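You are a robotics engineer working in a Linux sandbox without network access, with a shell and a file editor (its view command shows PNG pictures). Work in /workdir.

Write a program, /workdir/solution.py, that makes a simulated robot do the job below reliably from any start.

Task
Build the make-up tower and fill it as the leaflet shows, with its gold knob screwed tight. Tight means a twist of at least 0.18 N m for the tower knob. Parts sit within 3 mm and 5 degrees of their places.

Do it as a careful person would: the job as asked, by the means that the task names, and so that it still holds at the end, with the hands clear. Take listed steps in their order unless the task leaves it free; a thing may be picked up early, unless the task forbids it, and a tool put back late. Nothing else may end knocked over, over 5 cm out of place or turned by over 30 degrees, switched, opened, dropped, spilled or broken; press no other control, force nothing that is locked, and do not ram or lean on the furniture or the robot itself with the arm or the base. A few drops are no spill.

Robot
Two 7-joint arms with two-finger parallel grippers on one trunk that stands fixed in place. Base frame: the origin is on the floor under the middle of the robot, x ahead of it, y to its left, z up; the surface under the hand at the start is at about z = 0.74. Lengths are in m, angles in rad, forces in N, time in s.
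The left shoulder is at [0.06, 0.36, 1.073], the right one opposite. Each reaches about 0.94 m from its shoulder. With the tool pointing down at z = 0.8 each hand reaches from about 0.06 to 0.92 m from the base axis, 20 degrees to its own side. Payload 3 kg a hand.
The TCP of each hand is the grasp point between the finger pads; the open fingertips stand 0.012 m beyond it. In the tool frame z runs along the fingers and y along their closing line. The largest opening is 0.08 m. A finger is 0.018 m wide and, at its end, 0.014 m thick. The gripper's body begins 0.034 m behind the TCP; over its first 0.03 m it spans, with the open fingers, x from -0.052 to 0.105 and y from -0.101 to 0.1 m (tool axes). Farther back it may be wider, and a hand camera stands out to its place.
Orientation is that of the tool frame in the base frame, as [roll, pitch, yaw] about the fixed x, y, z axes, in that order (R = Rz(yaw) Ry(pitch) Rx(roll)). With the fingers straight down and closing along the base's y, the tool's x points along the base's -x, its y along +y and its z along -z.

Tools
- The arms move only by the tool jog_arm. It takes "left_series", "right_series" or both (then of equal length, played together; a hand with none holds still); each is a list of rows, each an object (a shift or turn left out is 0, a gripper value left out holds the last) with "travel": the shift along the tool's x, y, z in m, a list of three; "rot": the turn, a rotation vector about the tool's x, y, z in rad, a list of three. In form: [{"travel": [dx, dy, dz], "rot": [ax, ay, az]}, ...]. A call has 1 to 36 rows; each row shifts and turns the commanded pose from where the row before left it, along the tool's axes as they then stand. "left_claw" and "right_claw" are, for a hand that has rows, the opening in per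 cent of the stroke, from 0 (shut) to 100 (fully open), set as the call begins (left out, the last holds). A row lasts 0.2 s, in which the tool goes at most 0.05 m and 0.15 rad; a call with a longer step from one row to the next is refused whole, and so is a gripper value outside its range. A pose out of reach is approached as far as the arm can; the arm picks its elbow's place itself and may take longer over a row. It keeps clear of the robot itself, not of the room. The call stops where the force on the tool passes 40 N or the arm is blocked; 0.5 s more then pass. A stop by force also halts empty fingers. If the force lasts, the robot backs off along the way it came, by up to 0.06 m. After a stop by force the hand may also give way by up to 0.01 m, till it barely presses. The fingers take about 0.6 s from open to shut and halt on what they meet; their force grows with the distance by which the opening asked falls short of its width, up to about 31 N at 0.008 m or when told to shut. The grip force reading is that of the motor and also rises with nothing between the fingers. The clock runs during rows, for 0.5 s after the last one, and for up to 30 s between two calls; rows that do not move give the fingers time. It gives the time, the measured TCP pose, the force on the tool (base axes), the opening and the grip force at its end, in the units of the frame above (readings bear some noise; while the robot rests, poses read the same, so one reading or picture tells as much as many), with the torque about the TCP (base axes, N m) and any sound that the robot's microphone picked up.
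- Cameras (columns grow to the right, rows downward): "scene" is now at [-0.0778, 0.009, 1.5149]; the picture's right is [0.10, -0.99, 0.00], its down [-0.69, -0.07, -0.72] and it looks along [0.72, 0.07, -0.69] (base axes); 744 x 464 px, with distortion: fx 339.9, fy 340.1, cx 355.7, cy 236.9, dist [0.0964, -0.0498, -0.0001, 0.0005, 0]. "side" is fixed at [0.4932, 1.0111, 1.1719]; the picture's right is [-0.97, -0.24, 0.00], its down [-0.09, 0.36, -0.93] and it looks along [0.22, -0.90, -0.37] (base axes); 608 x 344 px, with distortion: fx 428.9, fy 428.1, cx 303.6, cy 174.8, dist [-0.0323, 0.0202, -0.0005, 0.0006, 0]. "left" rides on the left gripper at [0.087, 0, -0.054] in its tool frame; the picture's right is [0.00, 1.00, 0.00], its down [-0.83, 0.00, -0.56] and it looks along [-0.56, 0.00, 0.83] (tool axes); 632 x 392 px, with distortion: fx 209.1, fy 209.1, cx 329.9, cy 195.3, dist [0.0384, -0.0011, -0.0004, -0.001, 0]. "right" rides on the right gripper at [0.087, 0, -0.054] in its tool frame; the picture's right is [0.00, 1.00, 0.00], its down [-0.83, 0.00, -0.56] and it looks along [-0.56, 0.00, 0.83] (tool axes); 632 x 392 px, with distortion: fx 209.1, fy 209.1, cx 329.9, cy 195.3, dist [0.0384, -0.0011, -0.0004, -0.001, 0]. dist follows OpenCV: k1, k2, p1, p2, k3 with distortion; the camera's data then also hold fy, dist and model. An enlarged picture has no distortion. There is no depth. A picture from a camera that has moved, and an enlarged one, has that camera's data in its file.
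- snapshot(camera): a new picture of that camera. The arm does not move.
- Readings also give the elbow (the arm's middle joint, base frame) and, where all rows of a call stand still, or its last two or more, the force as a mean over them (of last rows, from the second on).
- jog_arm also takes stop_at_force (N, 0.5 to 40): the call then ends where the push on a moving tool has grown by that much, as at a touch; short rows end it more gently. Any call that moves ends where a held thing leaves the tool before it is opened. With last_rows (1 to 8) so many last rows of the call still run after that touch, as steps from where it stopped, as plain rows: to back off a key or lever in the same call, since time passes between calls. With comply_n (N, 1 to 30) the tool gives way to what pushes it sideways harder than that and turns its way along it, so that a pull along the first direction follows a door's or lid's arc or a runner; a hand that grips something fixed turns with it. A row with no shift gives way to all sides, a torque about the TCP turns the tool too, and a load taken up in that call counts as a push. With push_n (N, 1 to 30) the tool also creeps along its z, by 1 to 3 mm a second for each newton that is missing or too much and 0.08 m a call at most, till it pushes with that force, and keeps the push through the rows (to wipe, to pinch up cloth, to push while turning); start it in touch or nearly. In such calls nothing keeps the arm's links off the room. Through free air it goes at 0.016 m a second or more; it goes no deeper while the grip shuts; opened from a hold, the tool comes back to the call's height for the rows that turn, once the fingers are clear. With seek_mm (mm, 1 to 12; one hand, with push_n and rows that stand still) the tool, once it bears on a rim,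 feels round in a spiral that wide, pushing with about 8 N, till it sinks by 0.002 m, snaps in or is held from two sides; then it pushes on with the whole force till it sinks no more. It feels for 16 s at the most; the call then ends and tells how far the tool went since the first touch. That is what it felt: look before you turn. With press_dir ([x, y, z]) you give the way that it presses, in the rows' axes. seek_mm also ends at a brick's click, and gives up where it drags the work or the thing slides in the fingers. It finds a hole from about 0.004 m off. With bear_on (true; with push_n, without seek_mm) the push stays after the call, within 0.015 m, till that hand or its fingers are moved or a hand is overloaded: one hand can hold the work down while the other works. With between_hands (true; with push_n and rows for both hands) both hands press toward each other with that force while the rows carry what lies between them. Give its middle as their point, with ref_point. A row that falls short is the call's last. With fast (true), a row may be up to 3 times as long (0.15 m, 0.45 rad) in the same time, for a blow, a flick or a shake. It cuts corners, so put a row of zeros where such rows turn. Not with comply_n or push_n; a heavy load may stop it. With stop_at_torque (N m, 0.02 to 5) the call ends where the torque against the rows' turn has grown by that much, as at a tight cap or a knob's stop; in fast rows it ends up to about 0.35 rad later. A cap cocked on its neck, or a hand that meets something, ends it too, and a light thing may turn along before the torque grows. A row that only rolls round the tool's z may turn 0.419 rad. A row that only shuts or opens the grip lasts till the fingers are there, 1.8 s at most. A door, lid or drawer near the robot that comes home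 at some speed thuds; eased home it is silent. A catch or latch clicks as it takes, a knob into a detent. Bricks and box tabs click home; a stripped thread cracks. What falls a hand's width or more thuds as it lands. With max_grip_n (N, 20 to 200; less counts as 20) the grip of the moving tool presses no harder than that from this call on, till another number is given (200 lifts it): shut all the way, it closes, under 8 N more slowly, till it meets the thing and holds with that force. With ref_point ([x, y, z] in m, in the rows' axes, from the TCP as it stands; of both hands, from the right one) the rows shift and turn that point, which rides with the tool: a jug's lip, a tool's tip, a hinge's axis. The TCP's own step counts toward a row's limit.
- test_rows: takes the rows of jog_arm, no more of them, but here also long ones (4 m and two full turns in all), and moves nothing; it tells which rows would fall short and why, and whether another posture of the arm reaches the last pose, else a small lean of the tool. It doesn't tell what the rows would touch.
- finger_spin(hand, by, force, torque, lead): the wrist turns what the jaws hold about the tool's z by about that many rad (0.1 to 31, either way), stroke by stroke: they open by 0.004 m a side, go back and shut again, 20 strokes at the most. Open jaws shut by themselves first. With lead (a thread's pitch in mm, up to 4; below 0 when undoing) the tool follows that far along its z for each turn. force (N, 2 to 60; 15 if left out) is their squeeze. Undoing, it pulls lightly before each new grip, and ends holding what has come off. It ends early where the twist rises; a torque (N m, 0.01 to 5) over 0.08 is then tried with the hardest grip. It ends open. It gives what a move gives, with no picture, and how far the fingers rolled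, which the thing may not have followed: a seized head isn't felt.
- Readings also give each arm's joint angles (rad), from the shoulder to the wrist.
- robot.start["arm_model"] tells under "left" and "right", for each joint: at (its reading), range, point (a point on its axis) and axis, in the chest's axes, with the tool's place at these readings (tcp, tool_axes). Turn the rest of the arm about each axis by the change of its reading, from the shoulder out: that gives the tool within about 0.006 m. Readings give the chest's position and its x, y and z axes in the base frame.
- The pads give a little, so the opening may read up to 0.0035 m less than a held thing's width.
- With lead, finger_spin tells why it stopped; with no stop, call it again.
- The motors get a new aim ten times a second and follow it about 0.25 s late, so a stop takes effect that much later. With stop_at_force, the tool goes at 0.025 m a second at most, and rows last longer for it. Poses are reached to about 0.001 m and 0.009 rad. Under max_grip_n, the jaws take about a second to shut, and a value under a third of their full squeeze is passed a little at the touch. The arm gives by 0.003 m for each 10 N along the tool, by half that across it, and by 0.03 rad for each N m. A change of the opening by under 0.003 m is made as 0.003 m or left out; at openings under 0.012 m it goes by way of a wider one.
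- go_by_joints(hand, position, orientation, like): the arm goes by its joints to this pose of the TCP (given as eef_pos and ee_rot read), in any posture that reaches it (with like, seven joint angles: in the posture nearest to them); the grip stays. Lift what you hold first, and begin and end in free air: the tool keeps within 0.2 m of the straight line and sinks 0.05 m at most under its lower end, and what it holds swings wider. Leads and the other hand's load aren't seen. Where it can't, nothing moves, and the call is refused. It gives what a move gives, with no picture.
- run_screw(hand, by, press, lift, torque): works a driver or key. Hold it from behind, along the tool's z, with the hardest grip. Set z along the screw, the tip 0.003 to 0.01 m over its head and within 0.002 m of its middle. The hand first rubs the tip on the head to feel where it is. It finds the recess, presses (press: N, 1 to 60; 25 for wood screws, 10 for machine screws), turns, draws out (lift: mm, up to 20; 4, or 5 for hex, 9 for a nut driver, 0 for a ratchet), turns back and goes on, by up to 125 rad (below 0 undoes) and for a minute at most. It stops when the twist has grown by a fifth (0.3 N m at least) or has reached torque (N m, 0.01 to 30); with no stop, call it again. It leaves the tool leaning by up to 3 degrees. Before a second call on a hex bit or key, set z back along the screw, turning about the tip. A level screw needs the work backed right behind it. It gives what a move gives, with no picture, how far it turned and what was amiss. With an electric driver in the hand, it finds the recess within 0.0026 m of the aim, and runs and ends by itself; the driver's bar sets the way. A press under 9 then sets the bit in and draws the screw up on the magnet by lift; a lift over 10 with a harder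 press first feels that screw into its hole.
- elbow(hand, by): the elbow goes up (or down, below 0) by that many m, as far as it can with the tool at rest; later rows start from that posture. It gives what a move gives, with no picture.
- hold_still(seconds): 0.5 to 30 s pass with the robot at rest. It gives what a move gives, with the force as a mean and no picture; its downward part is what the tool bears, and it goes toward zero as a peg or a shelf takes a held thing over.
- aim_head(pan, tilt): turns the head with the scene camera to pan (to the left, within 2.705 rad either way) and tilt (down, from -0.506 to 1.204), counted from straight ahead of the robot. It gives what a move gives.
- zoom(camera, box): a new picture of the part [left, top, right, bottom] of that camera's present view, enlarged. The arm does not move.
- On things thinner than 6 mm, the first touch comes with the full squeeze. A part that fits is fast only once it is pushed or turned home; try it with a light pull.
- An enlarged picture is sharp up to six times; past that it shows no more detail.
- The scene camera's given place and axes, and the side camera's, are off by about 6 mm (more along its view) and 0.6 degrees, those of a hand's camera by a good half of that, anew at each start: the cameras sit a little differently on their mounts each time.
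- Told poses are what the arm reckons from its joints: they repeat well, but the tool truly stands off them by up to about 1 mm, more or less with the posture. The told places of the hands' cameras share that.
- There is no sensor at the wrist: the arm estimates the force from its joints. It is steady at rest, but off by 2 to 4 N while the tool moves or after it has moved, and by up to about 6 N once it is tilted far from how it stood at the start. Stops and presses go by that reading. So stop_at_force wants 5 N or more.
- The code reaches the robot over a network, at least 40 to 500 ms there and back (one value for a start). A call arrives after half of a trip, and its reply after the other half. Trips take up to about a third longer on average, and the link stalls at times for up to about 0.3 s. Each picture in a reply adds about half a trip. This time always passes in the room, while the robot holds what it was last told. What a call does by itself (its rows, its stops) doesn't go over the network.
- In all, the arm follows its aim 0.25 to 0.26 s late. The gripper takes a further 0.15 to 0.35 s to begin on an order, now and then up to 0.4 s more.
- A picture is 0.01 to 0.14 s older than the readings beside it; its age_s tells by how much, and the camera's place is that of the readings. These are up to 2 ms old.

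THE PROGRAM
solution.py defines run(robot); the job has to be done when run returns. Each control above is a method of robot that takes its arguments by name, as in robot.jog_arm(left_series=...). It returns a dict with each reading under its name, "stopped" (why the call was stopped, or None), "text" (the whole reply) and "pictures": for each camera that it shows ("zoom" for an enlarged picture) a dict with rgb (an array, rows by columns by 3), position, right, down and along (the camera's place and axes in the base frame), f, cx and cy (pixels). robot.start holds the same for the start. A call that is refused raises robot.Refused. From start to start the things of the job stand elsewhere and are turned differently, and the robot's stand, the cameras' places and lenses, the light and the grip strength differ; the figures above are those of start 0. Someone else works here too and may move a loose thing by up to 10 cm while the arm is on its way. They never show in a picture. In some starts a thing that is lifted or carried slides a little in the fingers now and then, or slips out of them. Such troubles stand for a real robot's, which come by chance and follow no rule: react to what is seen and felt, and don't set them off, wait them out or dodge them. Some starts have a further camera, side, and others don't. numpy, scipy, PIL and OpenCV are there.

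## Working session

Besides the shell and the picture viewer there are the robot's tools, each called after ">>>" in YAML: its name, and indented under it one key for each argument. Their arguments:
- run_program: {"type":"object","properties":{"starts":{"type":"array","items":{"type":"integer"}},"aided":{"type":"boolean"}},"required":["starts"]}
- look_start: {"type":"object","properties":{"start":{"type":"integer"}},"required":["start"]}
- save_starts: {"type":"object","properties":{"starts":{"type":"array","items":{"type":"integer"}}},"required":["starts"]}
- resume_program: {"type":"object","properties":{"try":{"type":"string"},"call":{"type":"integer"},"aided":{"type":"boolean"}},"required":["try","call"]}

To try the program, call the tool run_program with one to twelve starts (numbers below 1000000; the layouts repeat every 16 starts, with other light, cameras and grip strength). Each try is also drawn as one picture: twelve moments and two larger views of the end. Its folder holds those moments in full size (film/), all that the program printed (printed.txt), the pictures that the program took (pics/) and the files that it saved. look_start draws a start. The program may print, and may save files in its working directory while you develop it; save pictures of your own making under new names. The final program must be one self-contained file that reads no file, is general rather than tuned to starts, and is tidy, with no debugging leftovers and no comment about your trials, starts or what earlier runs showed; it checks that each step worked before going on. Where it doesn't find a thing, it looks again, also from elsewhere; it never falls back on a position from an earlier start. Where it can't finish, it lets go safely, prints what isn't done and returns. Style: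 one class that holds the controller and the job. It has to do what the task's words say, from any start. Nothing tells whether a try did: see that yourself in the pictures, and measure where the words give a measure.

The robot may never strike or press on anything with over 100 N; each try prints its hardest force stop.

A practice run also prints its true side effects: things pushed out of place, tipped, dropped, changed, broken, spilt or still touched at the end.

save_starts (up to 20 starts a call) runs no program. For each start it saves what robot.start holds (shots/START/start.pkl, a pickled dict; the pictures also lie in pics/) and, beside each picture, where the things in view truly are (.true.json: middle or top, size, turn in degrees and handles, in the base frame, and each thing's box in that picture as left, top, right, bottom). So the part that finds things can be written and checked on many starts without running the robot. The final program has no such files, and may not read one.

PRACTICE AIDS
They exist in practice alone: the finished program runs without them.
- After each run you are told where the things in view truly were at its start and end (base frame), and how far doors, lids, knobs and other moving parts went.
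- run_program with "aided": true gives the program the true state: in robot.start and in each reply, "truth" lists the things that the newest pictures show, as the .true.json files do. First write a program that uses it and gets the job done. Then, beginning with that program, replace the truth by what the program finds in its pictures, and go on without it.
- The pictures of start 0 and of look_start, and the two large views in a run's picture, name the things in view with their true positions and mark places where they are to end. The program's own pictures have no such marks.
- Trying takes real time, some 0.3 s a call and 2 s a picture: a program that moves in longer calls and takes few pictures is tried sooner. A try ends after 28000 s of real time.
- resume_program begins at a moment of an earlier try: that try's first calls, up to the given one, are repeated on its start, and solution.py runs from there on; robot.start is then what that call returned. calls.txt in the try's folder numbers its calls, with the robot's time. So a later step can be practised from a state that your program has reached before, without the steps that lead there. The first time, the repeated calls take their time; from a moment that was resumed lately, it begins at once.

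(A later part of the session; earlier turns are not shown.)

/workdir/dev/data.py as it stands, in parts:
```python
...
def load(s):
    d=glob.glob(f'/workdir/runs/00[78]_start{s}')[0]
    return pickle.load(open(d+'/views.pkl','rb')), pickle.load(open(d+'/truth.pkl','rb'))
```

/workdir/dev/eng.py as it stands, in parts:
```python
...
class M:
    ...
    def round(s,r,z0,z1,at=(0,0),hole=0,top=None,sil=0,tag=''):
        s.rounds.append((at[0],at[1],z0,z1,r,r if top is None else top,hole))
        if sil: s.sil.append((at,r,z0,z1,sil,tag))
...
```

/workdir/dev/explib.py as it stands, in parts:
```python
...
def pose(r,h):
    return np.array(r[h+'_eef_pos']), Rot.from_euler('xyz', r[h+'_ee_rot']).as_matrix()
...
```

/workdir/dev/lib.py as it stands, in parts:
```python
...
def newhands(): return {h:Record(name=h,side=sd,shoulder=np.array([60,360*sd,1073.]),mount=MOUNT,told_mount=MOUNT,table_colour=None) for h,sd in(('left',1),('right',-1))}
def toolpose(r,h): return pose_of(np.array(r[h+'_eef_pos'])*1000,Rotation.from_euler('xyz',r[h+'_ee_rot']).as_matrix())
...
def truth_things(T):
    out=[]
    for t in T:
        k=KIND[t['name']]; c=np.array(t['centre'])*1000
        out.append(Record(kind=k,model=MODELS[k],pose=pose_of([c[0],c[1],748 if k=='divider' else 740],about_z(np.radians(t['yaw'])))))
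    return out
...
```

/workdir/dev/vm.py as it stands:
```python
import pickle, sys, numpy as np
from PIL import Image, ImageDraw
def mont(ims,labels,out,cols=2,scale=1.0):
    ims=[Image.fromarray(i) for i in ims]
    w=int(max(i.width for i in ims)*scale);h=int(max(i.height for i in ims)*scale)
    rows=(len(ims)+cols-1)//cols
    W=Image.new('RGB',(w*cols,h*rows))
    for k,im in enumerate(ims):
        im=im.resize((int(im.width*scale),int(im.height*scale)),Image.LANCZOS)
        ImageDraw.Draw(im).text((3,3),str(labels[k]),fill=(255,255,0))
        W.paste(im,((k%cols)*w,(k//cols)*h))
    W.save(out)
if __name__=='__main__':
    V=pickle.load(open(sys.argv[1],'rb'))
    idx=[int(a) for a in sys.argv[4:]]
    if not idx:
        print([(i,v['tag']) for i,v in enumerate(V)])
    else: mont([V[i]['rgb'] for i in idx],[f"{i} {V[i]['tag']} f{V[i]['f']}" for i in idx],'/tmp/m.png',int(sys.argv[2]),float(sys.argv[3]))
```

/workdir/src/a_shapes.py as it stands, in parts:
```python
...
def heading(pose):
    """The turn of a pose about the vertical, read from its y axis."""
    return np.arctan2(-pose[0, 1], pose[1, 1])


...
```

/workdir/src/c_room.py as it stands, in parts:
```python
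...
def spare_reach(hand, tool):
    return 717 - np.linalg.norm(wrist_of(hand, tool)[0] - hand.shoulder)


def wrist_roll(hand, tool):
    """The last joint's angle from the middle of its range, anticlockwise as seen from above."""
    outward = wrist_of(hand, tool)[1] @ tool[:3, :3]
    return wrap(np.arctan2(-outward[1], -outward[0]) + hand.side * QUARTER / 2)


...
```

```bash
cd /workdir; cat src/c_room.py; cat dev/lib.py dev/data.py
```

```text
# ------------------------------------------------------------------ room for the hands

FINGERS_DOWN = np.diag([-1.0, 1.0, -1.0])
FOREIGN_HEIGHT = 300.0


def tool_axes(yaw, tilt=0.0):
    """Fingers down and closing along the level direction yaw + 90 degrees, then tilted about that."""
    return about_z(yaw) @ rotation_of([0, -tilt, 0]) @ FINGERS_DOWN


def wrist_of(hand, tool):
    """The wrist's middle, and the direction from there out to the tool's axis."""
    on_axis = tool[:3, 3] - 207 * tool[:3, 2]
    outward = on_axis - hand.shoulder
    outward = outward - (outward @ tool[:3, 2]) * tool[:3, 2]
    outward /= np.linalg.norm(outward)
    return on_axis - 88 * outward, outward


def spare_reach(hand, tool):
    return 717 - np.linalg.norm(wrist_of(hand, tool)[0] - hand.shoulder)


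def wrist_roll(hand, tool):
    """The last joint's angle from the middle of its range, anticlockwise as seen from above."""
    outward = wrist_of(hand, tool)[1] @ tool[:3, :3]
    return wrap(np.arctan2(-outward[1], -outward[0]) + hand.side * QUARTER / 2)


def wound_heading(hand, tool):
    """The tool's heading, counted on so that the wrist's stop never lies between two such headings."""
    x, y, _ = tool[:3, 3] - hand.shoulder
    near = np.arctan2(y, x) + wrist_roll(hand, tool) - hand.side * QUARTER / 2
    return near + wrap(heading(tool) - near)


def between(hand, start, goal, shares):
    """Poses on the straight way from one tool pose to another."""
    first, last = wound_heading(hand, start), wound_heading(hand, goal)
    upright = about_z(-first) @ start[:3, :3]
    tipping = vector_of(upright.T @ about_z(-last) @ goal[:3, :3])
    return [pose_of(start[:3, 3] + share * (goal[:3, 3] - start[:3, 3]),
                    about_z(first + share * (last - first)) @ upright @ rotation_of(share * tipping)) for share in shares]


def box_points(xs, ys, zs, step):
    axes = [np.linspace(low, high, 1 + int(np.ceil(abs(high - low) / step))) for low, high in (xs, ys, zs)]
    points = lattice(*axes)
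    return points[((points == points.min(0)) | (points == points.max(0))).any(1)]


def hand_points(gap, step=5.0):
    """Points on the outside of a hand with its camera, in the tool frame."""
    fingers = [box_points((-width, width), (side * gap / 2, side * (gap / 2 + depth)), zs, step)
               for side in (-1, 1) for width, depth, zs in ((9, 14, (-8, 12)), (10.5, 21, (-20, -8)), (10.5, 27, (-34, -20)))]
    body = [box_points(*box, 2 * step) for box in (
        ((-22, 22), (-102, 102), (-48, -34)), ((-30, 30), (-106, 106), (-100, -48)), ((-53, -22), (-45, 45), (-70, -44)),
        ((45, 70), (-30, 30), (-70, -43)), ((70, 106), (-30, 30), (-90, -49)))]
    flange = box_points((-45, 45), (-45, 45), (-190, -110), 5 * step)
    return np.vstack([*fingers, *body, flange])


def arm_points(hand, tool, points):
    """A hand's points in the base frame, with the underside of its wrist."""
    wrist = wrist_of(hand, tool)[0]
    return np.vstack([apply(tool, points), wrist + lattice((-50, 0, 50), (-50, 0, 50), [-65])])


def uprights(things):
    """The things as upright walls: rows of the two ends on the table, the half thickness and the top."""
    rows = []
    for thing in things:
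        for solid in thing.model.solids:
            top = apply(thing.pose, corners(solid))[:, 2].max()
            if solid.round:
                ends = apply(thing.pose, np.array([[*solid.at, solid.z0], [*solid.at, solid.z1]]))
                rows.append([*ends[0, :2], *ends[1, :2], solid.radius, top])
            else:
                middle = apply(thing.pose, solid.axes @ (solid.low + solid.high) / 2)[:2]
                halves = (thing.pose[:3, :3] @ solid.axes * (solid.high - solid.low) / 2).T[:, :2]
                longest, *rest = sorted(halves, key=np.linalg.norm, reverse=True)
                rows.append([*(middle - longest), *(middle + longest), np.linalg.norm(rest), top])
    return np.array(rows).reshape(-1, 6)


def foreign_uprights(cells):
    """The outline of whatever else stands on the table, as tall posts."""
    outlines = cv2.findContours(cells.astype(np.uint8), cv2.RETR_EXTERNAL, cv2.CHAIN_APPROX_NONE)[0]
    spots = [MAP_CELLS.reshape(*MAP_SHAPE, 3)[row, column, :2] for outline in outlines for column, row in outline[::3, 0]]
    return np.array([[*spot, *spot, 10, TABLE_Z + FOREIGN_HEIGHT] for spot in spots]).reshape(-1, 6)


def sideways_gaps(points, walls):
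    """The level distance from each point to each wall."""
    span = walls[:, 2:4] - walls[:, :2]
    x, y = points[:, :1] - walls[:, 0], points[:, 1:2] - walls[:, 1]
    along = np.clip((x * span[:, 0] + y * span[:, 1]) / ((span ** 2).sum(1) + 1e-9), 0, 1)
    return np.hypot(x - along * span[:, 0], y - along * span[:, 1]) - walls[:, 4]


def walls_near(points, walls, margin):
    middle = (points.min(0) + points.max(0))[None] / 2
    return walls[sideways_gaps(middle, walls)[0] < np.linalg.norm((points - middle)[:, :2], axis=1).max() + margin]


def clearance(points, walls, most=15.0):
    """How far the points are from the walls, here and all the way straight up."""
    walls = walls_near(points, walls[walls[:, 5] > points[:, 2].min() - most], most)
    if not len(walls):
        return most
    points = points[points[:, 2] < walls[:, 5].max() + most]
    beside, above = sideways_gaps(points, walls), points[:, 2:] - walls[:, 5]
    return np.where((beside > 0) & (above > 0), np.hypot(beside, above), np.maximum(beside, above)).min(initial=most)


def lift_needed(points, walls, floor, margin=14.0):
    """How far the points must rise to pass over the walls and to stay above the floor."""
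    walls = walls_near(points, walls, margin)
    rise = (walls[:, 5] + margin - points[:, 2:])[sideways_gaps(points, walls) < margin]
    return rise.max(initial=floor - points[:, 2].min())


def arch_over(heights):
    """The lowest curve without dips that passes over evenly spaced heights."""
    arch = np.array(heights, float)
    for first in range(len(arch)):
        for last in range(first + 2, len(arch)):
            arch[first:last + 1] = np.maximum(arch[first:last + 1], np.linspace(heights[first], heights[last], last - first + 1))
    return arch


# ------------------------------------------------------------------ the leaflet

def step_of(kind, parent, places, depth):
    """Parts of this kind go to the places on the parent; depth is how far they slide home."""
    return Record(kind=kind, parent=parent, places=places, depth=depth)


STEPS = [
    step_of('pot', 'base', [pose_of((*at, 12)) for at in RINGS], 7),
    step_of('divider', 'base', [pose_of((*polar(65.9, turn), 12), about_z(turn)) for turn in AXES], 10),
    step_of('column', 'base', [pose_of((0, 0, 12))], 22),
    step_of('large tier', 'column', [pose_of((0, 0, 70))], 18),
    step_of('bottle', 'large tier', [pose_of((*at, 6)) for at in RINGS], 10),
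    step_of('small tier', 'large tier', [pose_of((0, 0, 62))], 30),
    step_of('knob', 'large tier', [pose_of((0, 0, 103))], 0),
    step_of('lipstick', 'small tier', [pose_of((*at, 5)) for at in CUPS], 11),
]
COUNTS = {'base': 1, 'large tier': 1, 'small tier': 1, 'rack': 1, 'divider': 4, 'column': 1, 'pot': 4,
          'lipstick': 4, 'bottle': 4, 'knob': 1}

# Where a part is gripped: how high the fingertips stand on it, its width there and from how many sides.
HOLDS = {'base': (21.8, 16, 4), 'pot': (20, 43, 24), 'divider': (24, 4, 2), 'column': (49, 32, 24),
         'large tier': (65, 16, 4), 'bottle': (38.5, 16, 24), 'small tier': (16.3, 30, 24), 'knob': (3, 30, 24),
         'lipstick': (47.5, 20, 24)}
TILTS = [0, 0.2, -0.2, 0.4, -0.4, 0.6, -0.6, 0.8, -0.8, 1.0, -1.0]


def opening_for(kind):
    return max(HOLDS[kind][1] + 9, 16)


def grips_of(kind, tilt):
    """The tool poses, in the part's frame, in which the fingers can take it with this tilt."""
    tips, _, sides = HOLDS[kind]
    height = tips + 12 * np.cos(tilt) + 9 * abs(np.sin(tilt))
    return [pose_of(UP * height, tool_axes(TURN * i / sides, tilt)) for i in range(sides)]


def turns_of(shape):
    """The turns about its own axis after which a part fits its place again."""
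    return [pose_of(rotation=about_z(turn)) for turn in np.arange(0, TURN - 0.01, shape.period or TURN / 24)]
import sys, pickle, time
sys.path.insert(0,'/workdir/dev')
for f in ('a_shapes','b_vision','c_room'): exec(compile(open(f'/workdir/src/{f}.py').read(),f,'exec'))
from data import load
from vm import mont
np.set_printoptions(suppress=True,linewidth=170,precision=3)
KIND={'tower base':'base','cream pot':'pot','divider':'divider','tower column':'column','large tier':'large tier','small tier':'small tier','serum bottle':'bottle','black lipstick':'lipstick'}
MOUNT=pose_of((86.4,0,-52.6),np.array([[0,1,0],[-0.8268,0,-0.5625],[-0.5625,0,0.8268]]).T)
def newhands(): return {h:Record(name=h,side=sd,shoulder=np.array([60,360*sd,1073.]),mount=MOUNT,told_mount=MOUNT,table_colour=None) for h,sd in(('left',1),('right',-1))}
def toolpose(r,h): return pose_of(np.array(r[h+'_eef_pos'])*1000,Rotation.from_euler('xyz',r[h+'_ee_rot']).as_matrix())
def mk(d,H):
    h=d['cam']; H[h].tool=toolpose(d['r'],h); H[h].gap=d['r'][h+'_finger_gap']*1000; v=make_view(d,H[h]); v.rgb=d['rgb']; v.tag=d['tag']; return v
def truth_things(T):
    out=[]
    for t in T:
        k=KIND[t['name']]; c=np.array(t['centre'])*1000
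        out.append(Record(kind=k,model=MODELS[k],pose=pose_of([c[0],c[1],748 if k=='divider' else 740],about_z(np.radians(t['yaw'])))))
    return out
def overlay(v,things,fingers=False,r=14):
    im=np.clip(v.image,0,255).astype(np.uint8).copy() if not hasattr(v,'rgb') else v.rgb.copy()
    S=[edge_samples(v,t.model,t.pose,[o for o in things if o is not t]) for t in things]
    if fingers: S.append(finger_edges(v))
    for P,T,s in S:
        if len(P)<4: continue
        hit=edge_equations(v,P,T,s,0.5)[3]
        for u,h in zip(project(v,P)[0],hit): cv2.circle(im,tuple(np.round(u*16).astype(int)),r,(0,200,255) if h else (255,0,0),-1,cv2.LINE_AA,4)
    return im
def setup(s,tags=('survey',)):
    V,T=load(s); H=newhands(); M=pickle.load(open('/workdir/dev/mounts.pkl','rb'))[s]; views=[]
    for h in H:
        H[h].mount=M[h][0]; vs=[mk(d,H) for d in V if d['cam']==h]
        for v in vs: v.tool=shifted(v.tool,-M[h][1])
        H[h].table_colour=table_colour([v for v in vs if v.tag=='survey']); views+=[v for v in vs if v.tag in tags]
    return H,views,truth_things(T)
def all_rows(view,shape,pose):
    eye=apply(inverse(pose),camera_of(view)[:3,3]); rows=[shape.edges]
    for solid in shape.solids:
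        if solid.outline:
            toward=eye[:2]-solid.at; spread=np.arccos(min(1,solid.radius/max(np.hypot(*toward),1e-6)))
            for side in(-spread,spread):
                x,y=solid.at+polar(solid.radius,np.arctan2(toward[1],toward[0])+side); rows.append(line((x,y,solid.z0),(x,y,solid.z1),count=8))
    return np.vstack(rows)
_circle=circle
def fitdims(build,dims,obs,sig=1.0,free=(3,3,.2,.001,.001,.05),reaches=(2,1.5,1.2,1,.7,.7,.5,.5),fixed=(),kin=0.15,quiet=False):
    """obs: list of [pose,views,others]"""
    global circle
    def circle(radius,z,at=(0,0),sign=0):
        a=cell_centres(0,TURN,TURN/48); one=np.ones((48,1)); return np.hstack([polar(radius,a)+at,z*one,polar(1,a+QUARTER),0*one,sign*one])
    names=list(dims); nd=len(names); nv=sum(len(o[1]) for o in obs)
    x0=np.r_[list(dims.values()),np.zeros(6*len(obs)+3*nv)]; x=x0.copy(); S=1/np.r_[[1e-4 if n in fixed else sig for n in names],np.tile(free,len(obs)),np.full(3*nv,kin)]**2
    for reach in reaches:
        mk_=lambda y:build(Record(**dict(zip(names,y)))); m=mk_(x[:nd]); ms=[mk_(x[:nd]+0.01*np.eye(nd)[k]) for k in range(nd)]
        A=np.diag(S); b=-S*(x-x0); j=nd+6*len(obs); hits=[]; out=[]
        for i,(p0,views,others) in enumerate(obs):
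            for v in views:
                p=shifted(twisted(p0,x[nd+6*i:nd+6*i+6]),x[j:j+3]); rows=all_rows(v,m,p); P=apply(p,rows[:,:3]); ok=visible(v,P,[(m.solids,p),*in_front(v,m,p,others)])
                if ok.sum()>3:
                    g,off,w,hit=edge_equations(v,P[ok],rows[ok,3:6]@p[:3,:3].T,rows[ok,6],reach); J=np.zeros((ok.sum(),len(x)))
                    for k in range(nd): J[:,k]=(g*(apply(p,all_rows(v,ms[k],p)[ok,:3])-P[ok])).sum(1)/0.01
                    J[:,nd+6*i:nd+6*i+6]=twist_rows(g,P[ok],p); J[:,j:j+3]=g; A+=J.T@(J*w[:,None]); b+=J.T@(w*off); hits+=list(hit); out.append((v,Record(model=m,pose=p)))
                j+=3
        x=x+np.linalg.solve(A,b)
    sd=np.sqrt(np.diag(np.linalg.inv(A))); circle=_circle
    if not quiet: print(' '.join(f'{n}={a:.2f}({e:.2f})' for n,a,e in zip(names,x,sd)),'support',np.mean(hits).round(2),'dz',x[nd+2:nd+6*len(obs):6].round(2)[:8])
    return dict(zip(names,x)),out
import pickle, glob
def load(s):
    d=glob.glob(f'/workdir/runs/00[78]_start{s}')[0]
    return pickle.load(open(d+'/views.pkl','rb')), pickle.load(open(d+'/truth.pkl','rb'))
```

```bash
cd /workdir; cat dev/explib.py dev/e3.py; cat dev/t4.py; cat dev/t1.py; cat dev/vm.py; ls runs/008_start20 runs/008_start20/pics | head -60
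```

```text
import numpy as np, time, pickle
from scipy.spatial.transform import Rotation as Rot
def pose(r,h):
    return np.array(r[h+'_eef_pos']), Rot.from_euler('xyz', r[h+'_ee_rot']).as_matrix()
D=np.diag([-1.,1,-1])
def ori(yaw,tilt=0.0):
    return Rot.from_euler('z',yaw).as_matrix()@Rot.from_euler('y',-tilt).as_matrix()@D
class X:
    def __init__(s,robot):
        s.robot=robot; s.r=robot.start; s.log=[]; s.n=0
        s.yt={}
        for h in ('left','right'):
            p,R=pose(s.r,h)
            s.yt[h]=(np.arctan2(-R[0,1],R[1,1]),0.0)
    def go(s,h,p1,yaw=None,tilt=None,step=0.04,**kw):
        p,R=pose(s.r,h); p1=np.array(p1,float)
        y0,t0=s.yt[h]
        yaw=y0 if yaw is None else yaw; tilt=t0 if tilt is None else tilt
        n=max(1,int(np.ceil(max(np.linalg.norm(p1-p)/step,np.hypot(yaw-y0,tilt-t0)/0.13))))
        rows=[]
        for i in range(1,n+1):
            Rn=ori(y0+(yaw-y0)*i/n,t0+(tilt-t0)*i/n)
            rows.append(dict(travel=(R.T@(p1-p)/n).tolist(),rot=Rot.from_matrix(R.T@Rn).as_rotvec().tolist())); R=Rn
        for k in range(0,n,36):
            s.r=s.robot.jog_arm(**{h+'_series':rows[k:k+36]},**kw)
        s.yt[h]=(yaw,tilt)
        pe,Re=pose(s.r,h)
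        print('go',h,np.round(p1,4),round(yaw,2),round(tilt,2),'err mm',np.round((pe-p1)*1e3,1),'rot',np.round(Rot.from_matrix(Re@R.T).as_rotvec(),3),'F',s.r[h+'_force'],'q',s.r[h+'_joint angles'],s.r['stopped'] or '')
    def claw(s,h,mm,**kw):
        s.r=s.robot.jog_arm(**{h+'_series':[{}],h+'_claw':mm/0.8},**kw)
        print('claw',h,mm,'gap',s.r[h+'_finger_gap'],'f',s.r[h+'_gripper_force'],s.r['stopped'] or '')
    def still(s,t=0.5):
        s.r=s.robot.hold_still(seconds=t)
    def zoom(s,cam,box,tag):
        r=s.robot.zoom(camera=cam,box=[float(b) for b in box])
        d=dict(r['pictures']['zoom']); d['tag']=tag; d['cam']=cam
        d['r']={k:v for k,v in s.r.items() if k not in('pictures','text')}
        s.log.append(d); return d
    def look(s,h,c,rad,tag,hgt=0.0):
        p,R=pose(s.r,h)
        a=np.linspace(0,6.283,24)
        P=np.array([[c[0]+rad*np.cos(t),c[1]+rad*np.sin(t),c[2]+z] for t in a for z in (0,hgt)])
        q=(P-p)@R-np.array([0.087,0,-0.054])
        C=np.array([[0,1,0],[-0.829,0,-0.559],[-0.559,0,0.829]])
        q=q@C.T; uv=q[:,:2]/q[:,2:]; r2=(uv**2).sum(1,keepdims=True)
        uv=uv*(1+0.0384*r2)*209.1+[329.9,195.3]
        lo=np.clip(uv.min(0)-8,0,[632,392]); hi=np.clip(uv.max(0)+8,0,[632,392])
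        return s.zoom(h,[lo[0],lo[1],hi[0],hi[1]],tag)
    def save(s,name='views.pkl'):
        pickle.dump(s.log,open(name,'wb'))
def run(robot):
    x=X(robot); T={t['name']:t for t in robot.start['truth']}
    x.go('left',[0.48,0.40,1.18],-0.35,0); x.go('right',[0.48,-0.40,1.18],0.35,0); x.still(1)
    for h in('left','right'):
        p,R=pose(x.r,h); C=np.array([[0,1,0],[-0.8268,0,-0.5625],[-0.5625,0,0.8268]])
        for y in(-0.45,0.0,0.45):
            P=np.array([[a,y+b,z] for a in(0.5,1.03) for b in(-0.29,0.29) for z in(0.74,0.80)])
            q=((P-p)@R-[0.0863,0,-0.0527])@C.T; uv=q[:,:2]/q[:,2:]; r2=(uv**2).sum(1,keepdims=True)
            uv=uv*(1+0.0384*r2)*209.1+[329.9,195.3]
            lo=np.clip(uv.min(0),0,[632,392]); hi=np.clip(uv.max(0),0,[632,392])
            x.zoom(h,[*lo,*hi],'survey')
        x.zoom(h,[180,220,480,380],'fing')
    x.zoom('scene',[150,60,600,340],'scene'); x.zoom('scene',[290,85,450,205],'leaflet')
    B=np.array(T['tower base']['centre']); B[2]=0.74
    for h,s in(('left',1),('right',-1)):
        S=np.array([0.06,0.36*s]); d=B[:2]-S; D=np.linalg.norm(d); az=np.arctan2(d[1],d[0]); d/=D
        for rel,tilt,back,z in((0,0,0.76,0.89),(-1.57*s,0,0.77,0.89),(-3.1*s,-0.35,0.80,0.90),(0,0.3,0.70,0.92)):
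            p=S+d*min(D,back)
            x.go(h,[p[0],p[1],z],az+rel,tilt); x.still(1); x.look(h,B,0.112,'base',0.03)
        x.go(h,[0.48,0.40*s,1.18],-0.35*s,0)
    pickle.dump(list(robot.start['truth']),open('truth.pkl','wb'))
    x.save()
exec(open('/workdir/dev/lib.py').read())
COUNTS={'base':1,'large tier':1,'small tier':1,'divider':4,'rack':1,'column':1,'pot':4,'lipstick':4,'bottle':4,'knob':1}
def stances(k):
    turns={'divider':12,'rack':12,'small tier':4}.get(k,1)
    return [pose_of((0,0,748 if k=='divider' else 740),about_z(MODELS[k].period*i/turns)) for i in range(turns)]
ims=[]; ALL={}
for s in map(int,sys.argv[1:]):
    H,views,th=setup(s); things=[]; t0=time.time(); line_=[]
    for k,n in COUNTS.items():
        shape=MODELS[k]; masks=[explained(v,things) for v in views]
        C=likely_places(shape,stances(k),((500,1020),(-700,760)),views,masks); txt=[]
        for i,(sc,p) in enumerate(C[:n+1]):
            f=fit_any_turn(shape,p,views,things); sc2=colour_scores(shape,f.pose,np.zeros((1,3)),views,masks)[0]
            d=min([np.linalg.norm((t.pose-f.pose)[:3,3]) for t in th if t.kind==k]+[99])
            txt.append(f"{'|' if i==n else ''}{sc2*100:.0f}/{f.support*100:.0f}"+(f"!{d:.0f}" if 2<d<30 and i<n else ''))
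            if i<n: things.append(Record(kind=k,model=shape,pose=f.pose)); masks=[explained(v,things) for v in views]
        line_.append(k[:3]+' '+' '.join(txt))
    miss=[t.kind for t in th if min([np.linalg.norm((t.pose-o.pose)[:3,3]) for o in things if o.kind==t.kind]+[99])>4]
    print(s,round(time.time()-t0),'; '.join(line_),miss); ALL[s]=[(t.kind,t.pose) for t in things]
    ims+=[overlay(views[i],things,r=10) for i in (2,4)]
    pickle.dump(ALL[s],open(f'/tmp/things{s}.pkl','wb'))
mont(ims[:4],range(9),'/tmp/m.png',2,1.3)
exec(open('/workdir/dev/lib.py').read())
out={}
for s in range(16,32):
    V,T=load(s); H=newhands(); th=truth_things(T); out[s]={}
    for h in H:
        F=[mk(d,H) for d in V if d['tag']=='fing' and d['cam']==h]; B=[mk(d,H) for d in V if d['tag']=='base' and d['cam']==h]
        B.append([mk(d,H) for d in V if d['tag']=='survey' and d['cam']==h][1])
        rough_mount(H[h],F); fit_mount(H[h],F,[],th[0].model,th[0].pose,[],(2,1,0.5))
        r=fit_mount(H[h],F,B,th[0].model,th[0].pose,th[1:],(10,6,3,2,1.2,0.7,0.5,0.5)); print(round(r.support,2),end=' ')
        out[s][h]=(H[h].mount,(r.pose-th[0].pose)[:3,3])
pickle.dump(out,open('/workdir/dev/mounts.pkl','wb'))
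import pickle, sys, numpy as np
from PIL import Image, ImageDraw
def mont(ims,labels,out,cols=2,scale=1.0):
    ims=[Image.fromarray(i) for i in ims]
    w=int(max(i.width for i in ims)*scale);h=int(max(i.height for i in ims)*scale)
    rows=(len(ims)+cols-1)//cols
    W=Image.new('RGB',(w*cols,h*rows))
    for k,im in enumerate(ims):
        im=im.resize((int(im.width*scale),int(im.height*scale)),Image.LANCZOS)
        ImageDraw.Draw(im).text((3,3),str(labels[k]),fill=(255,255,0))
        W.paste(im,((k%cols)*w,(k//cols)*h))
    W.save(out)
if __name__=='__main__':
    V=pickle.load(open(sys.argv[1],'rb'))
    idx=[int(a) for a in sys.argv[4:]]
    if not idx:
        print([(i,v['tag']) for i,v in enumerate(V)])
    else: mont([V[i]['rgb'] for i in idx],[f"{i} {V[i]['tag']} f{V[i]['f']}" for i in idx],'/tmp/m.png',int(sys.argv[2]),float(sys.argv[3]))
runs/008_start20:
calls.txt
film
film.png
pics
printed.txt
solution.py
truth.pkl
views.pkl

runs/008_start20/pics:
000_left.json
000_left.png
000_right.json
000_right.png
000_scene.json
000_scene.png
000_side.json
000_side.png
005_zoom.json
005_zoom.png
006_zoom.json
006_zoom.png
007_zoom.json
007_zoom.png
008_zoom.json
008_zoom.png
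009_zoom.json
009_zoom.png
010_zoom.json
010_zoom.png
011_zoom.json
011_zoom.png
012_zoom.json
012_zoom.png
013_zoom.json
013_zoom.png
014_zoom.json
014_zoom.png
018_zoom.json
018_zoom.png
022_zoom.json
022_zoom.png
026_zoom.json
026_zoom.png
030_zoom.json
030_zoom.png
035_zoom.json
035_zoom.png
039_zoom.json
039_zoom.png
043_zoom.json
043_zoom.png
047_zoom.json
047_zoom.png
```

View /workdir/start0/pics/000_scene.png

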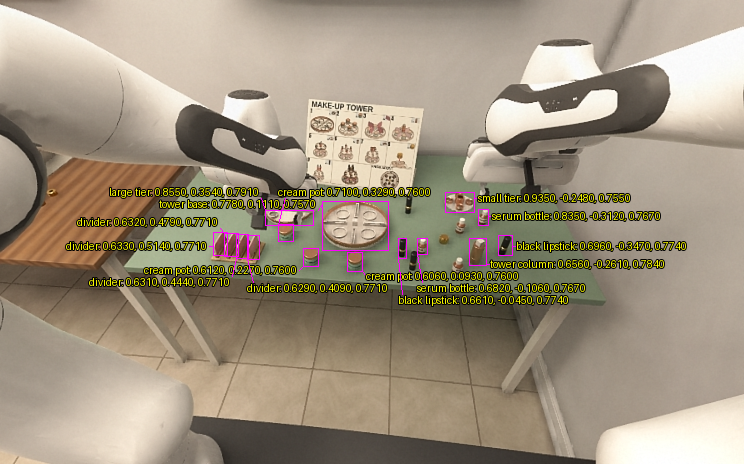

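View /workdir/runs/008_start20/pics/014_zoom.png

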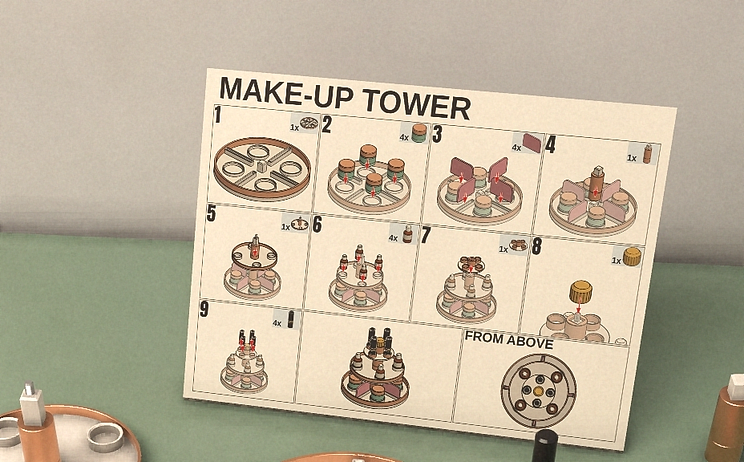

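```bash
cd /workdir; python - <<'E'
exec(open('/workdir/dev/lib.py').read())
V,T=load(20)
ims=[d['rgb'] for d in V if d['tag'] in('survey',)]
mont(ims,range(9),'/tmp/m.png',3,0.8)
for s in range(16,32):
    V,T=load(s); th=truth_things(T)
    print(s%16,' '.join(f"{t.kind[:3]}({t.pose[0,3]:.0f},{t.pose[1,3]:.0f})" for t in th if t.kind!='divider'), 'rack',np.mean([t.pose[:2,3] for t in th if t.kind=='divider'],0).round(), 'byaw',round(np.degrees(heading(th[0].pose))))
E
```

```text
0 bas(778,111) pot(895,514) pot(612,227) pot(606,93) pot(710,329) col(656,-261) lar(855,354) sma(935,-248) bot(835,-312) lip(696,-347) bot(682,-106) lip(661,-45) rack [631. 462.] byaw -89
1 bas(768,-69) pot(716,444) pot(597,-25) pot(786,105) pot(681,144) col(720,-310) lar(828,237) sma(698,-547) bot(652,-382) lip(612,-149) bot(706,-375) lip(807,-245) rack [651. 316.] byaw -82
2 bas(760,53) pot(586,17) pot(586,160) pot(652,307) pot(662,234) col(783,-332) lar(855,305) sma(903,-192) bot(656,-147) lip(732,-312) bot(783,-396) lip(580,-77) rack [668. 459.] byaw -78
3 bas(778,-75) pot(777,319) pot(600,169) pot(585,266) pot(677,110) col(689,-501) lar(846,178) sma(808,-331) bot(683,-325) lip(620,-409) bot(615,-358) lip(741,-426) rack [681. 288.] byaw -105
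4 bas(757,67) pot(703,623) pot(610,290) pot(695,236) pot(752,483) col(922,-270) lar(840,345) sma(816,-233) bot(642,-378) lip(632,-140) bot(753,-404) lip(852,-100) rack [638. 466.] byaw -93
5 bas(663,10) pot(878,152) pot(898,279) pot(744,250) pot(663,537) col(658,-276) lar(832,429) sma(845,-253) bot(725,-338) lip(599,-336) bot(854,-488) lip(620,-182) rack [619. 298.] byaw -130
6 bas(786,76) pot(598,266) pot(586,18) pot(800,494) pot(708,290) col(926,-266) lar(844,312) sma(894,-138) bot(777,-201) lip(591,80) bot(721,-110) lip(867,-299) rack [648. 514.] byaw -100
7 bas(769,129) pot(618,394) pot(575,309) pot(801,330) pot(706,305) col(595,109) lar(944,491) sma(876,-107) bot(853,-341) lip(645,-51) bot(696,-315) lip(712,-194) rack [655. 517.] byaw -87
8 bas(820,-22) pot(696,205) pot(650,75) pot(804,390) pot(628,-60) col(648,-354) lar(840,245) sma(944,-297) bot(624,-270) lip(711,-253) bot(666,-170) lip(872,-466) rack [672. 348.] byaw -94
9 bas(803,48) pot(824,466) pot(571,347) pot(707,291) pot(621,169) col(643,-141) lar(840,295) sma(813,-231) bot(700,-264) lip(695,-337) bot(627,-315) lip(740,-340) rack [664. 422.] byaw -81
10 bas(794,-92) pot(627,148) pot(813,437) pot(697,120) pot(613,62) col(635,-173) lar(841,214) sma(920,-381) bot(823,-391) lip(751,-573) bot(643,-73) lip(599,-253) rack [678. 318.] byaw 85
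11 bas(802,-1) pot(612,263) pot(610,-150) pot(779,470) pot(617,179) col(897,-207) lar(858,252) sma(851,-309) bot(621,-68) lip(863,-404) bot(734,-347) lip(727,-185) rack [700. 296.] byaw 110
12 bas(811,16) pot(648,519) pot(598,215) pot(605,432) pot(631,128) col(745,-152) lar(840,306) sma(903,-234) bot(674,-226) lip(733,-341) bot(868,-401) lip(821,-220) rack [738. 486.] byaw -89
13 bas(813,67) pot(655,657) pot(668,292) pot(597,-38) pot(597,376) col(682,-286) lar(817,307) sma(813,-198) bot(720,-125) lip(597,-181) bot(745,-373) lip(642,-137) rack [738. 508.] byaw -83
14 bas(750,6) pot(593,238) pot(597,169) pot(553,-34) pot(690,177) col(626,-272) lar(906,272) sma(880,-278) bot(763,-408) lip(783,-297) bot(735,-245) lip(588,48) rack [654. 375.] byaw -95
15 bas(804,80) pot(886,466) pot(631,159) pot(710,327) pot(596,306) col(615,-59) lar(845,317) sma(906,-253) bot(790,-447) lip(676,-130) bot(738,-207) lip(688,-281) rack [645. 451.] byaw -80
```

View /tmp/m.png

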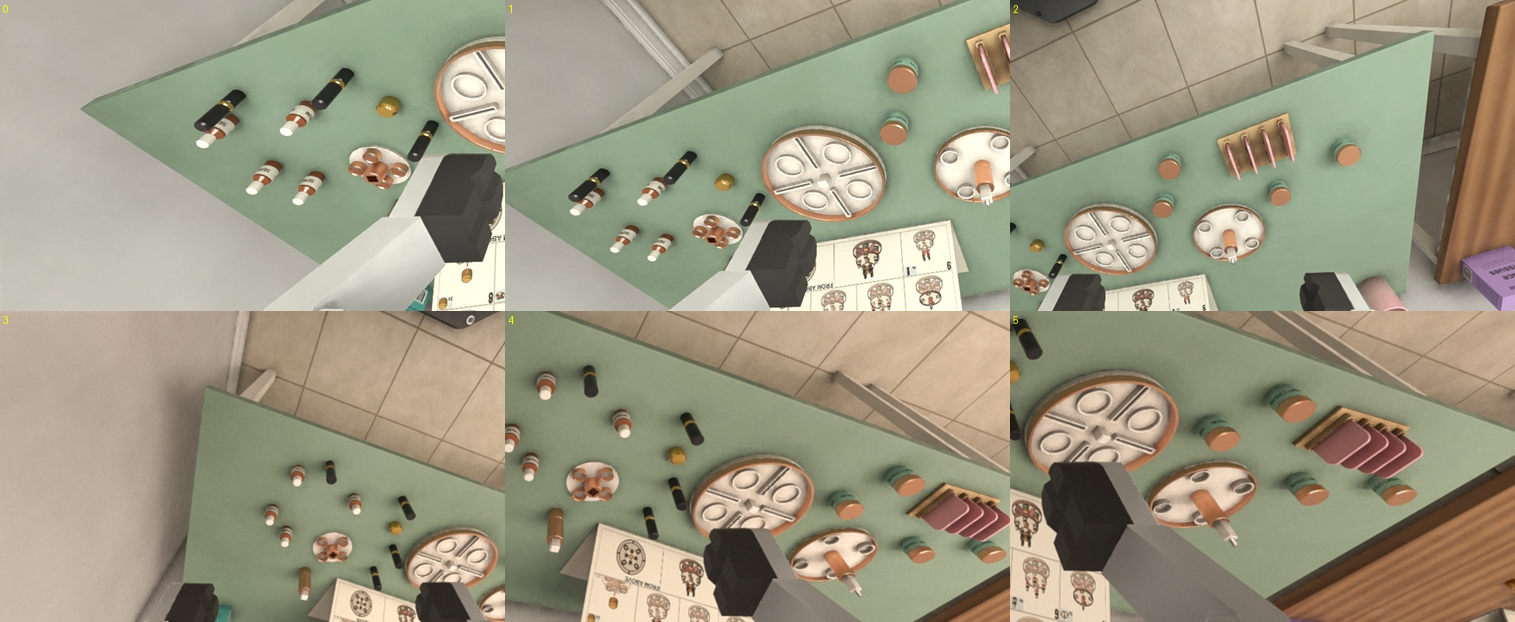

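```bash
cd /workdir; df -h /workdir | tail -1; python - <<'E'
exec(open('/workdir/dev/lib.py').read())
for s in (16,21,24):
    V,T=load(s); H=newhands()
    for d in V:
        if d['tag'] in('base','fing'):
            h=d['cam']; t=toolpose(d['r'],h)
            print(h,d['tag'],t[:3,3].round(),round(heading(t),2),'roll',round(wrist_roll(H[h],t),2),'spare',round(spare_reach(H[h],t)),d['r'][h+'_joint angles'])
import pickle
S=pickle.load(open('shots/0/start.pkl','rb'))
print([ (j['range']) for j in S['arm_model']['left']['joints']] if 'joints' in S['arm_model']['left'] else S['arm_model']['left'])
print(S.keys()); print({k:v for k,v in S['pictures']['left'].items() if k!='rgb'})
E
```

```text
/dev/vda        252G  2.1G   80G   3% /
left fing [ 480.  400. 1180.] -0.35 roll 0.34 spare 258 [0.003, -0.436, -0.084, 2.236, -0.035, 1.342, -0.414]
right fing [ 480. -400. 1180.] 0.35 roll -0.34 spare 260 [0.021, -0.442, -0.096, 2.241, -0.044, 1.339, -0.405]
left base [777. 111. 889.] -0.34 roll 0.78 spare 45 [0.279, 0.88, 0.086, 1.203, -0.082, 1.063, 0.037]
left base [778. 111. 891.] -1.9 roll -0.78 spare 45 [0.108, 0.911, 0.346, 1.189, -0.307, 1.091, -1.428]
left base [778. 111. 900.] 2.85 roll -2.31 spare 110 [-0.129, 0.799, 0.555, 1.569, -0.679, 0.59, -2.705]
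left base [721. 131. 920.] -0.34 roll 0.78 spare 162 [0.271, 0.513, 0.065, 1.854, -0.051, 0.476, 0.028]
right base [695.  58. 892.] 0.58 roll -0.78 spare 44 [0.461, 0.887, 0.182, 1.196, -0.159, 1.073, 0.072]
right base [703.  63. 890.] 2.15 roll 0.78 spare 35 [0.326, 0.974, 0.422, 1.101, -0.384, 1.14, -1.407]
right base [729.  78. 900.] -2.6 roll 2.31 spare 70 [0.143, 0.944, 0.607, 1.339, -0.724, 0.703, -2.731]
right base [646.  24. 920.] 0.58 roll -0.78 spare 161 [0.45, 0.518, 0.138, 1.847, -0.122, 0.483, 0.079]
left fing [ 480.  400. 1180.] -0.35 roll 0.34 spare 259 [0.058, -0.442, -0.129, 2.238, -0.054, 1.344, -0.394]
right fing [ 480. -400. 1180.] 0.35 roll -0.34 spare 258 [0.054, -0.44, -0.124, 2.236, -0.058, 1.346, -0.394]
left base [663.  10. 889.] -0.53 roll 0.79 spare 108 [0.405, 0.661, 0.145, 1.592, -0.117, 0.894, 0.068]
left base [664.  10. 891.] -2.1 roll -0.79 spare 106 [0.178, 0.709, 0.426, 1.574, -0.339, 0.935, -1.379]
left base [663.  10. 900.] 2.66 roll -2.31 spare 174 [-0.063, 0.648, 0.618, 1.855, -0.759, 0.482, -2.601]
left base [663.  10. 921.] -0.53 roll 0.79 spare 166 [0.407, 0.506, 0.126, 1.868, -0.119, 0.469, 0.075]
right base [664.  11. 891.] 0.55 roll -0.79 spare 97 [0.424, 0.691, 0.157, 1.538, -0.126, 0.918, 0.073]
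right base [663.  10. 890.] 2.13 roll 0.79 spare 97 [0.204, 0.74, 0.435, 1.525, -0.353, 0.956, -1.381]
right base [663.  10. 900.] -2.64 roll 2.3 spare 164 [-0.03, 0.679, 0.623, 1.81, -0.77, 0.504, -2.595]
right base [657.   6. 920.] 0.55 roll -0.78 spare 162 [0.422, 0.517, 0.134, 1.85, -0.129, 0.483, 0.08]
left fing [ 480.  400. 1180.] -0.35 roll 0.34 spare 259 [0.031, -0.438, -0.105, 2.236, -0.047, 1.344, -0.4]
right fing [ 480. -400. 1180.] 0.35 roll -0.34 spare 258 [0.073, -0.44, -0.138, 2.236, -0.063, 1.346, -0.389]
left base [738.  18. 891.] -0.47 roll 0.79 spare 45 [0.384, 0.881, 0.126, 1.199, -0.11, 1.066, 0.051]
left base [748.  14. 890.] -2.04 roll -0.78 spare 34 [0.241, 0.965, 0.37, 1.103, -0.34, 1.129, -1.428]
left base [775.   1. 900.] 2.72 roll -2.31 spare 70 [0.054, 0.929, 0.567, 1.342, -0.679, 0.691, -2.751]
left base [685.  46. 920.] -0.47 roll 0.78 spare 164 [0.377, 0.513, 0.093, 1.857, -0.075, 0.468, 0.044]
right base [755. -51. 892.] 0.42 roll -0.79 spare 45 [0.368, 0.878, 0.075, 1.199, -0.063, 1.061, 0.03]
right base [764. -47. 890.] 1.98 roll 0.78 spare 32 [0.223, 0.962, 0.325, 1.089, -0.297, 1.14, -1.442]
right base [790. -34. 901.] -2.76 roll 2.31 spare 72 [0.028, 0.911, 0.531, 1.356, -0.646, 0.667, -2.766]
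right base [700. -76. 920.] 0.42 roll -0.78 spare 162 [0.367, 0.515, 0.054, 1.85, -0.038, 0.478, 0.024]
{'at': [0.11781, -0.15062, 0.0932, 2.45201, 0.01885, 0.84055, 0.19722], 'range': [[-2.86234, 2.86234], [-1.72788, 1.72788], [-2.86234, 2.86234], [0.10472, 3.03687], [-2.86234, 2.86234], [-0.57596, 3.12414], [-3.64774, 2.07694]], 'point': [[0.06, 0.36, 0.0], [0.06, 0.36, 0.0], [0.0129, 0.3656, 0.3124], [0.0926, 0.3484, 0.3247], [0.4267, 0.28, 0.1298], [0.4267, 0.28, 0.1298], [0.5129, 0.2628, 0.0227]], 'axis': [[0.0, 0.0, -1.0], [0.1175, 0.9931, 0.0], [0.1491, -0.0176, -0.9887], [0.2083, 0.978, 0.014], [-0.73, 0.146, 0.6677], [0.196, 0.9806, -0.0001], [0.0007, -0.0001, 1.0]], 'slides': [False, False, False, False, False, False, False], 'tcp': [0.5128, 0.2628, -0.0773], 'tool_axes': [[-1.0, 0.0002, 0.0007], [0.0002, 1.0, 0.0001], [-0.0007, 0.0001, -1.0]]}
dict_keys(['stopped', 'text', 'time', 'left_eef_pos', 'left_ee_rot', 'left_force', 'left_moment', 'left_finger_gap', 'left_gripper_force', 'left_joint angles', 'left_elbow', 'right_eef_pos', 'right_ee_rot', 'right_force', 'right_moment', 'right_finger_gap', 'right_gripper_force', 'right_joint angles', 'right_elbow', 'chest position', 'chest axes', 'head pan, tilt', 'pictures', 'arm_model'])
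{'position': array([0.427, 0.263, 1.048]), 'right': array([ 0.001,  1.   , -0.   ]), 'down': array([ 0.827, -0.001,  0.562]), 'along': array([ 0.562, -0.001, -0.827]), 'f': 209.1, 'cx': 329.9, 'cy': 195.3, 'fy': 209.1, 'dist': array([ 0.038, -0.001, -0.   , -0.001,  0.   ]), 'model': 'radial', 'age_s': 0.026}
```

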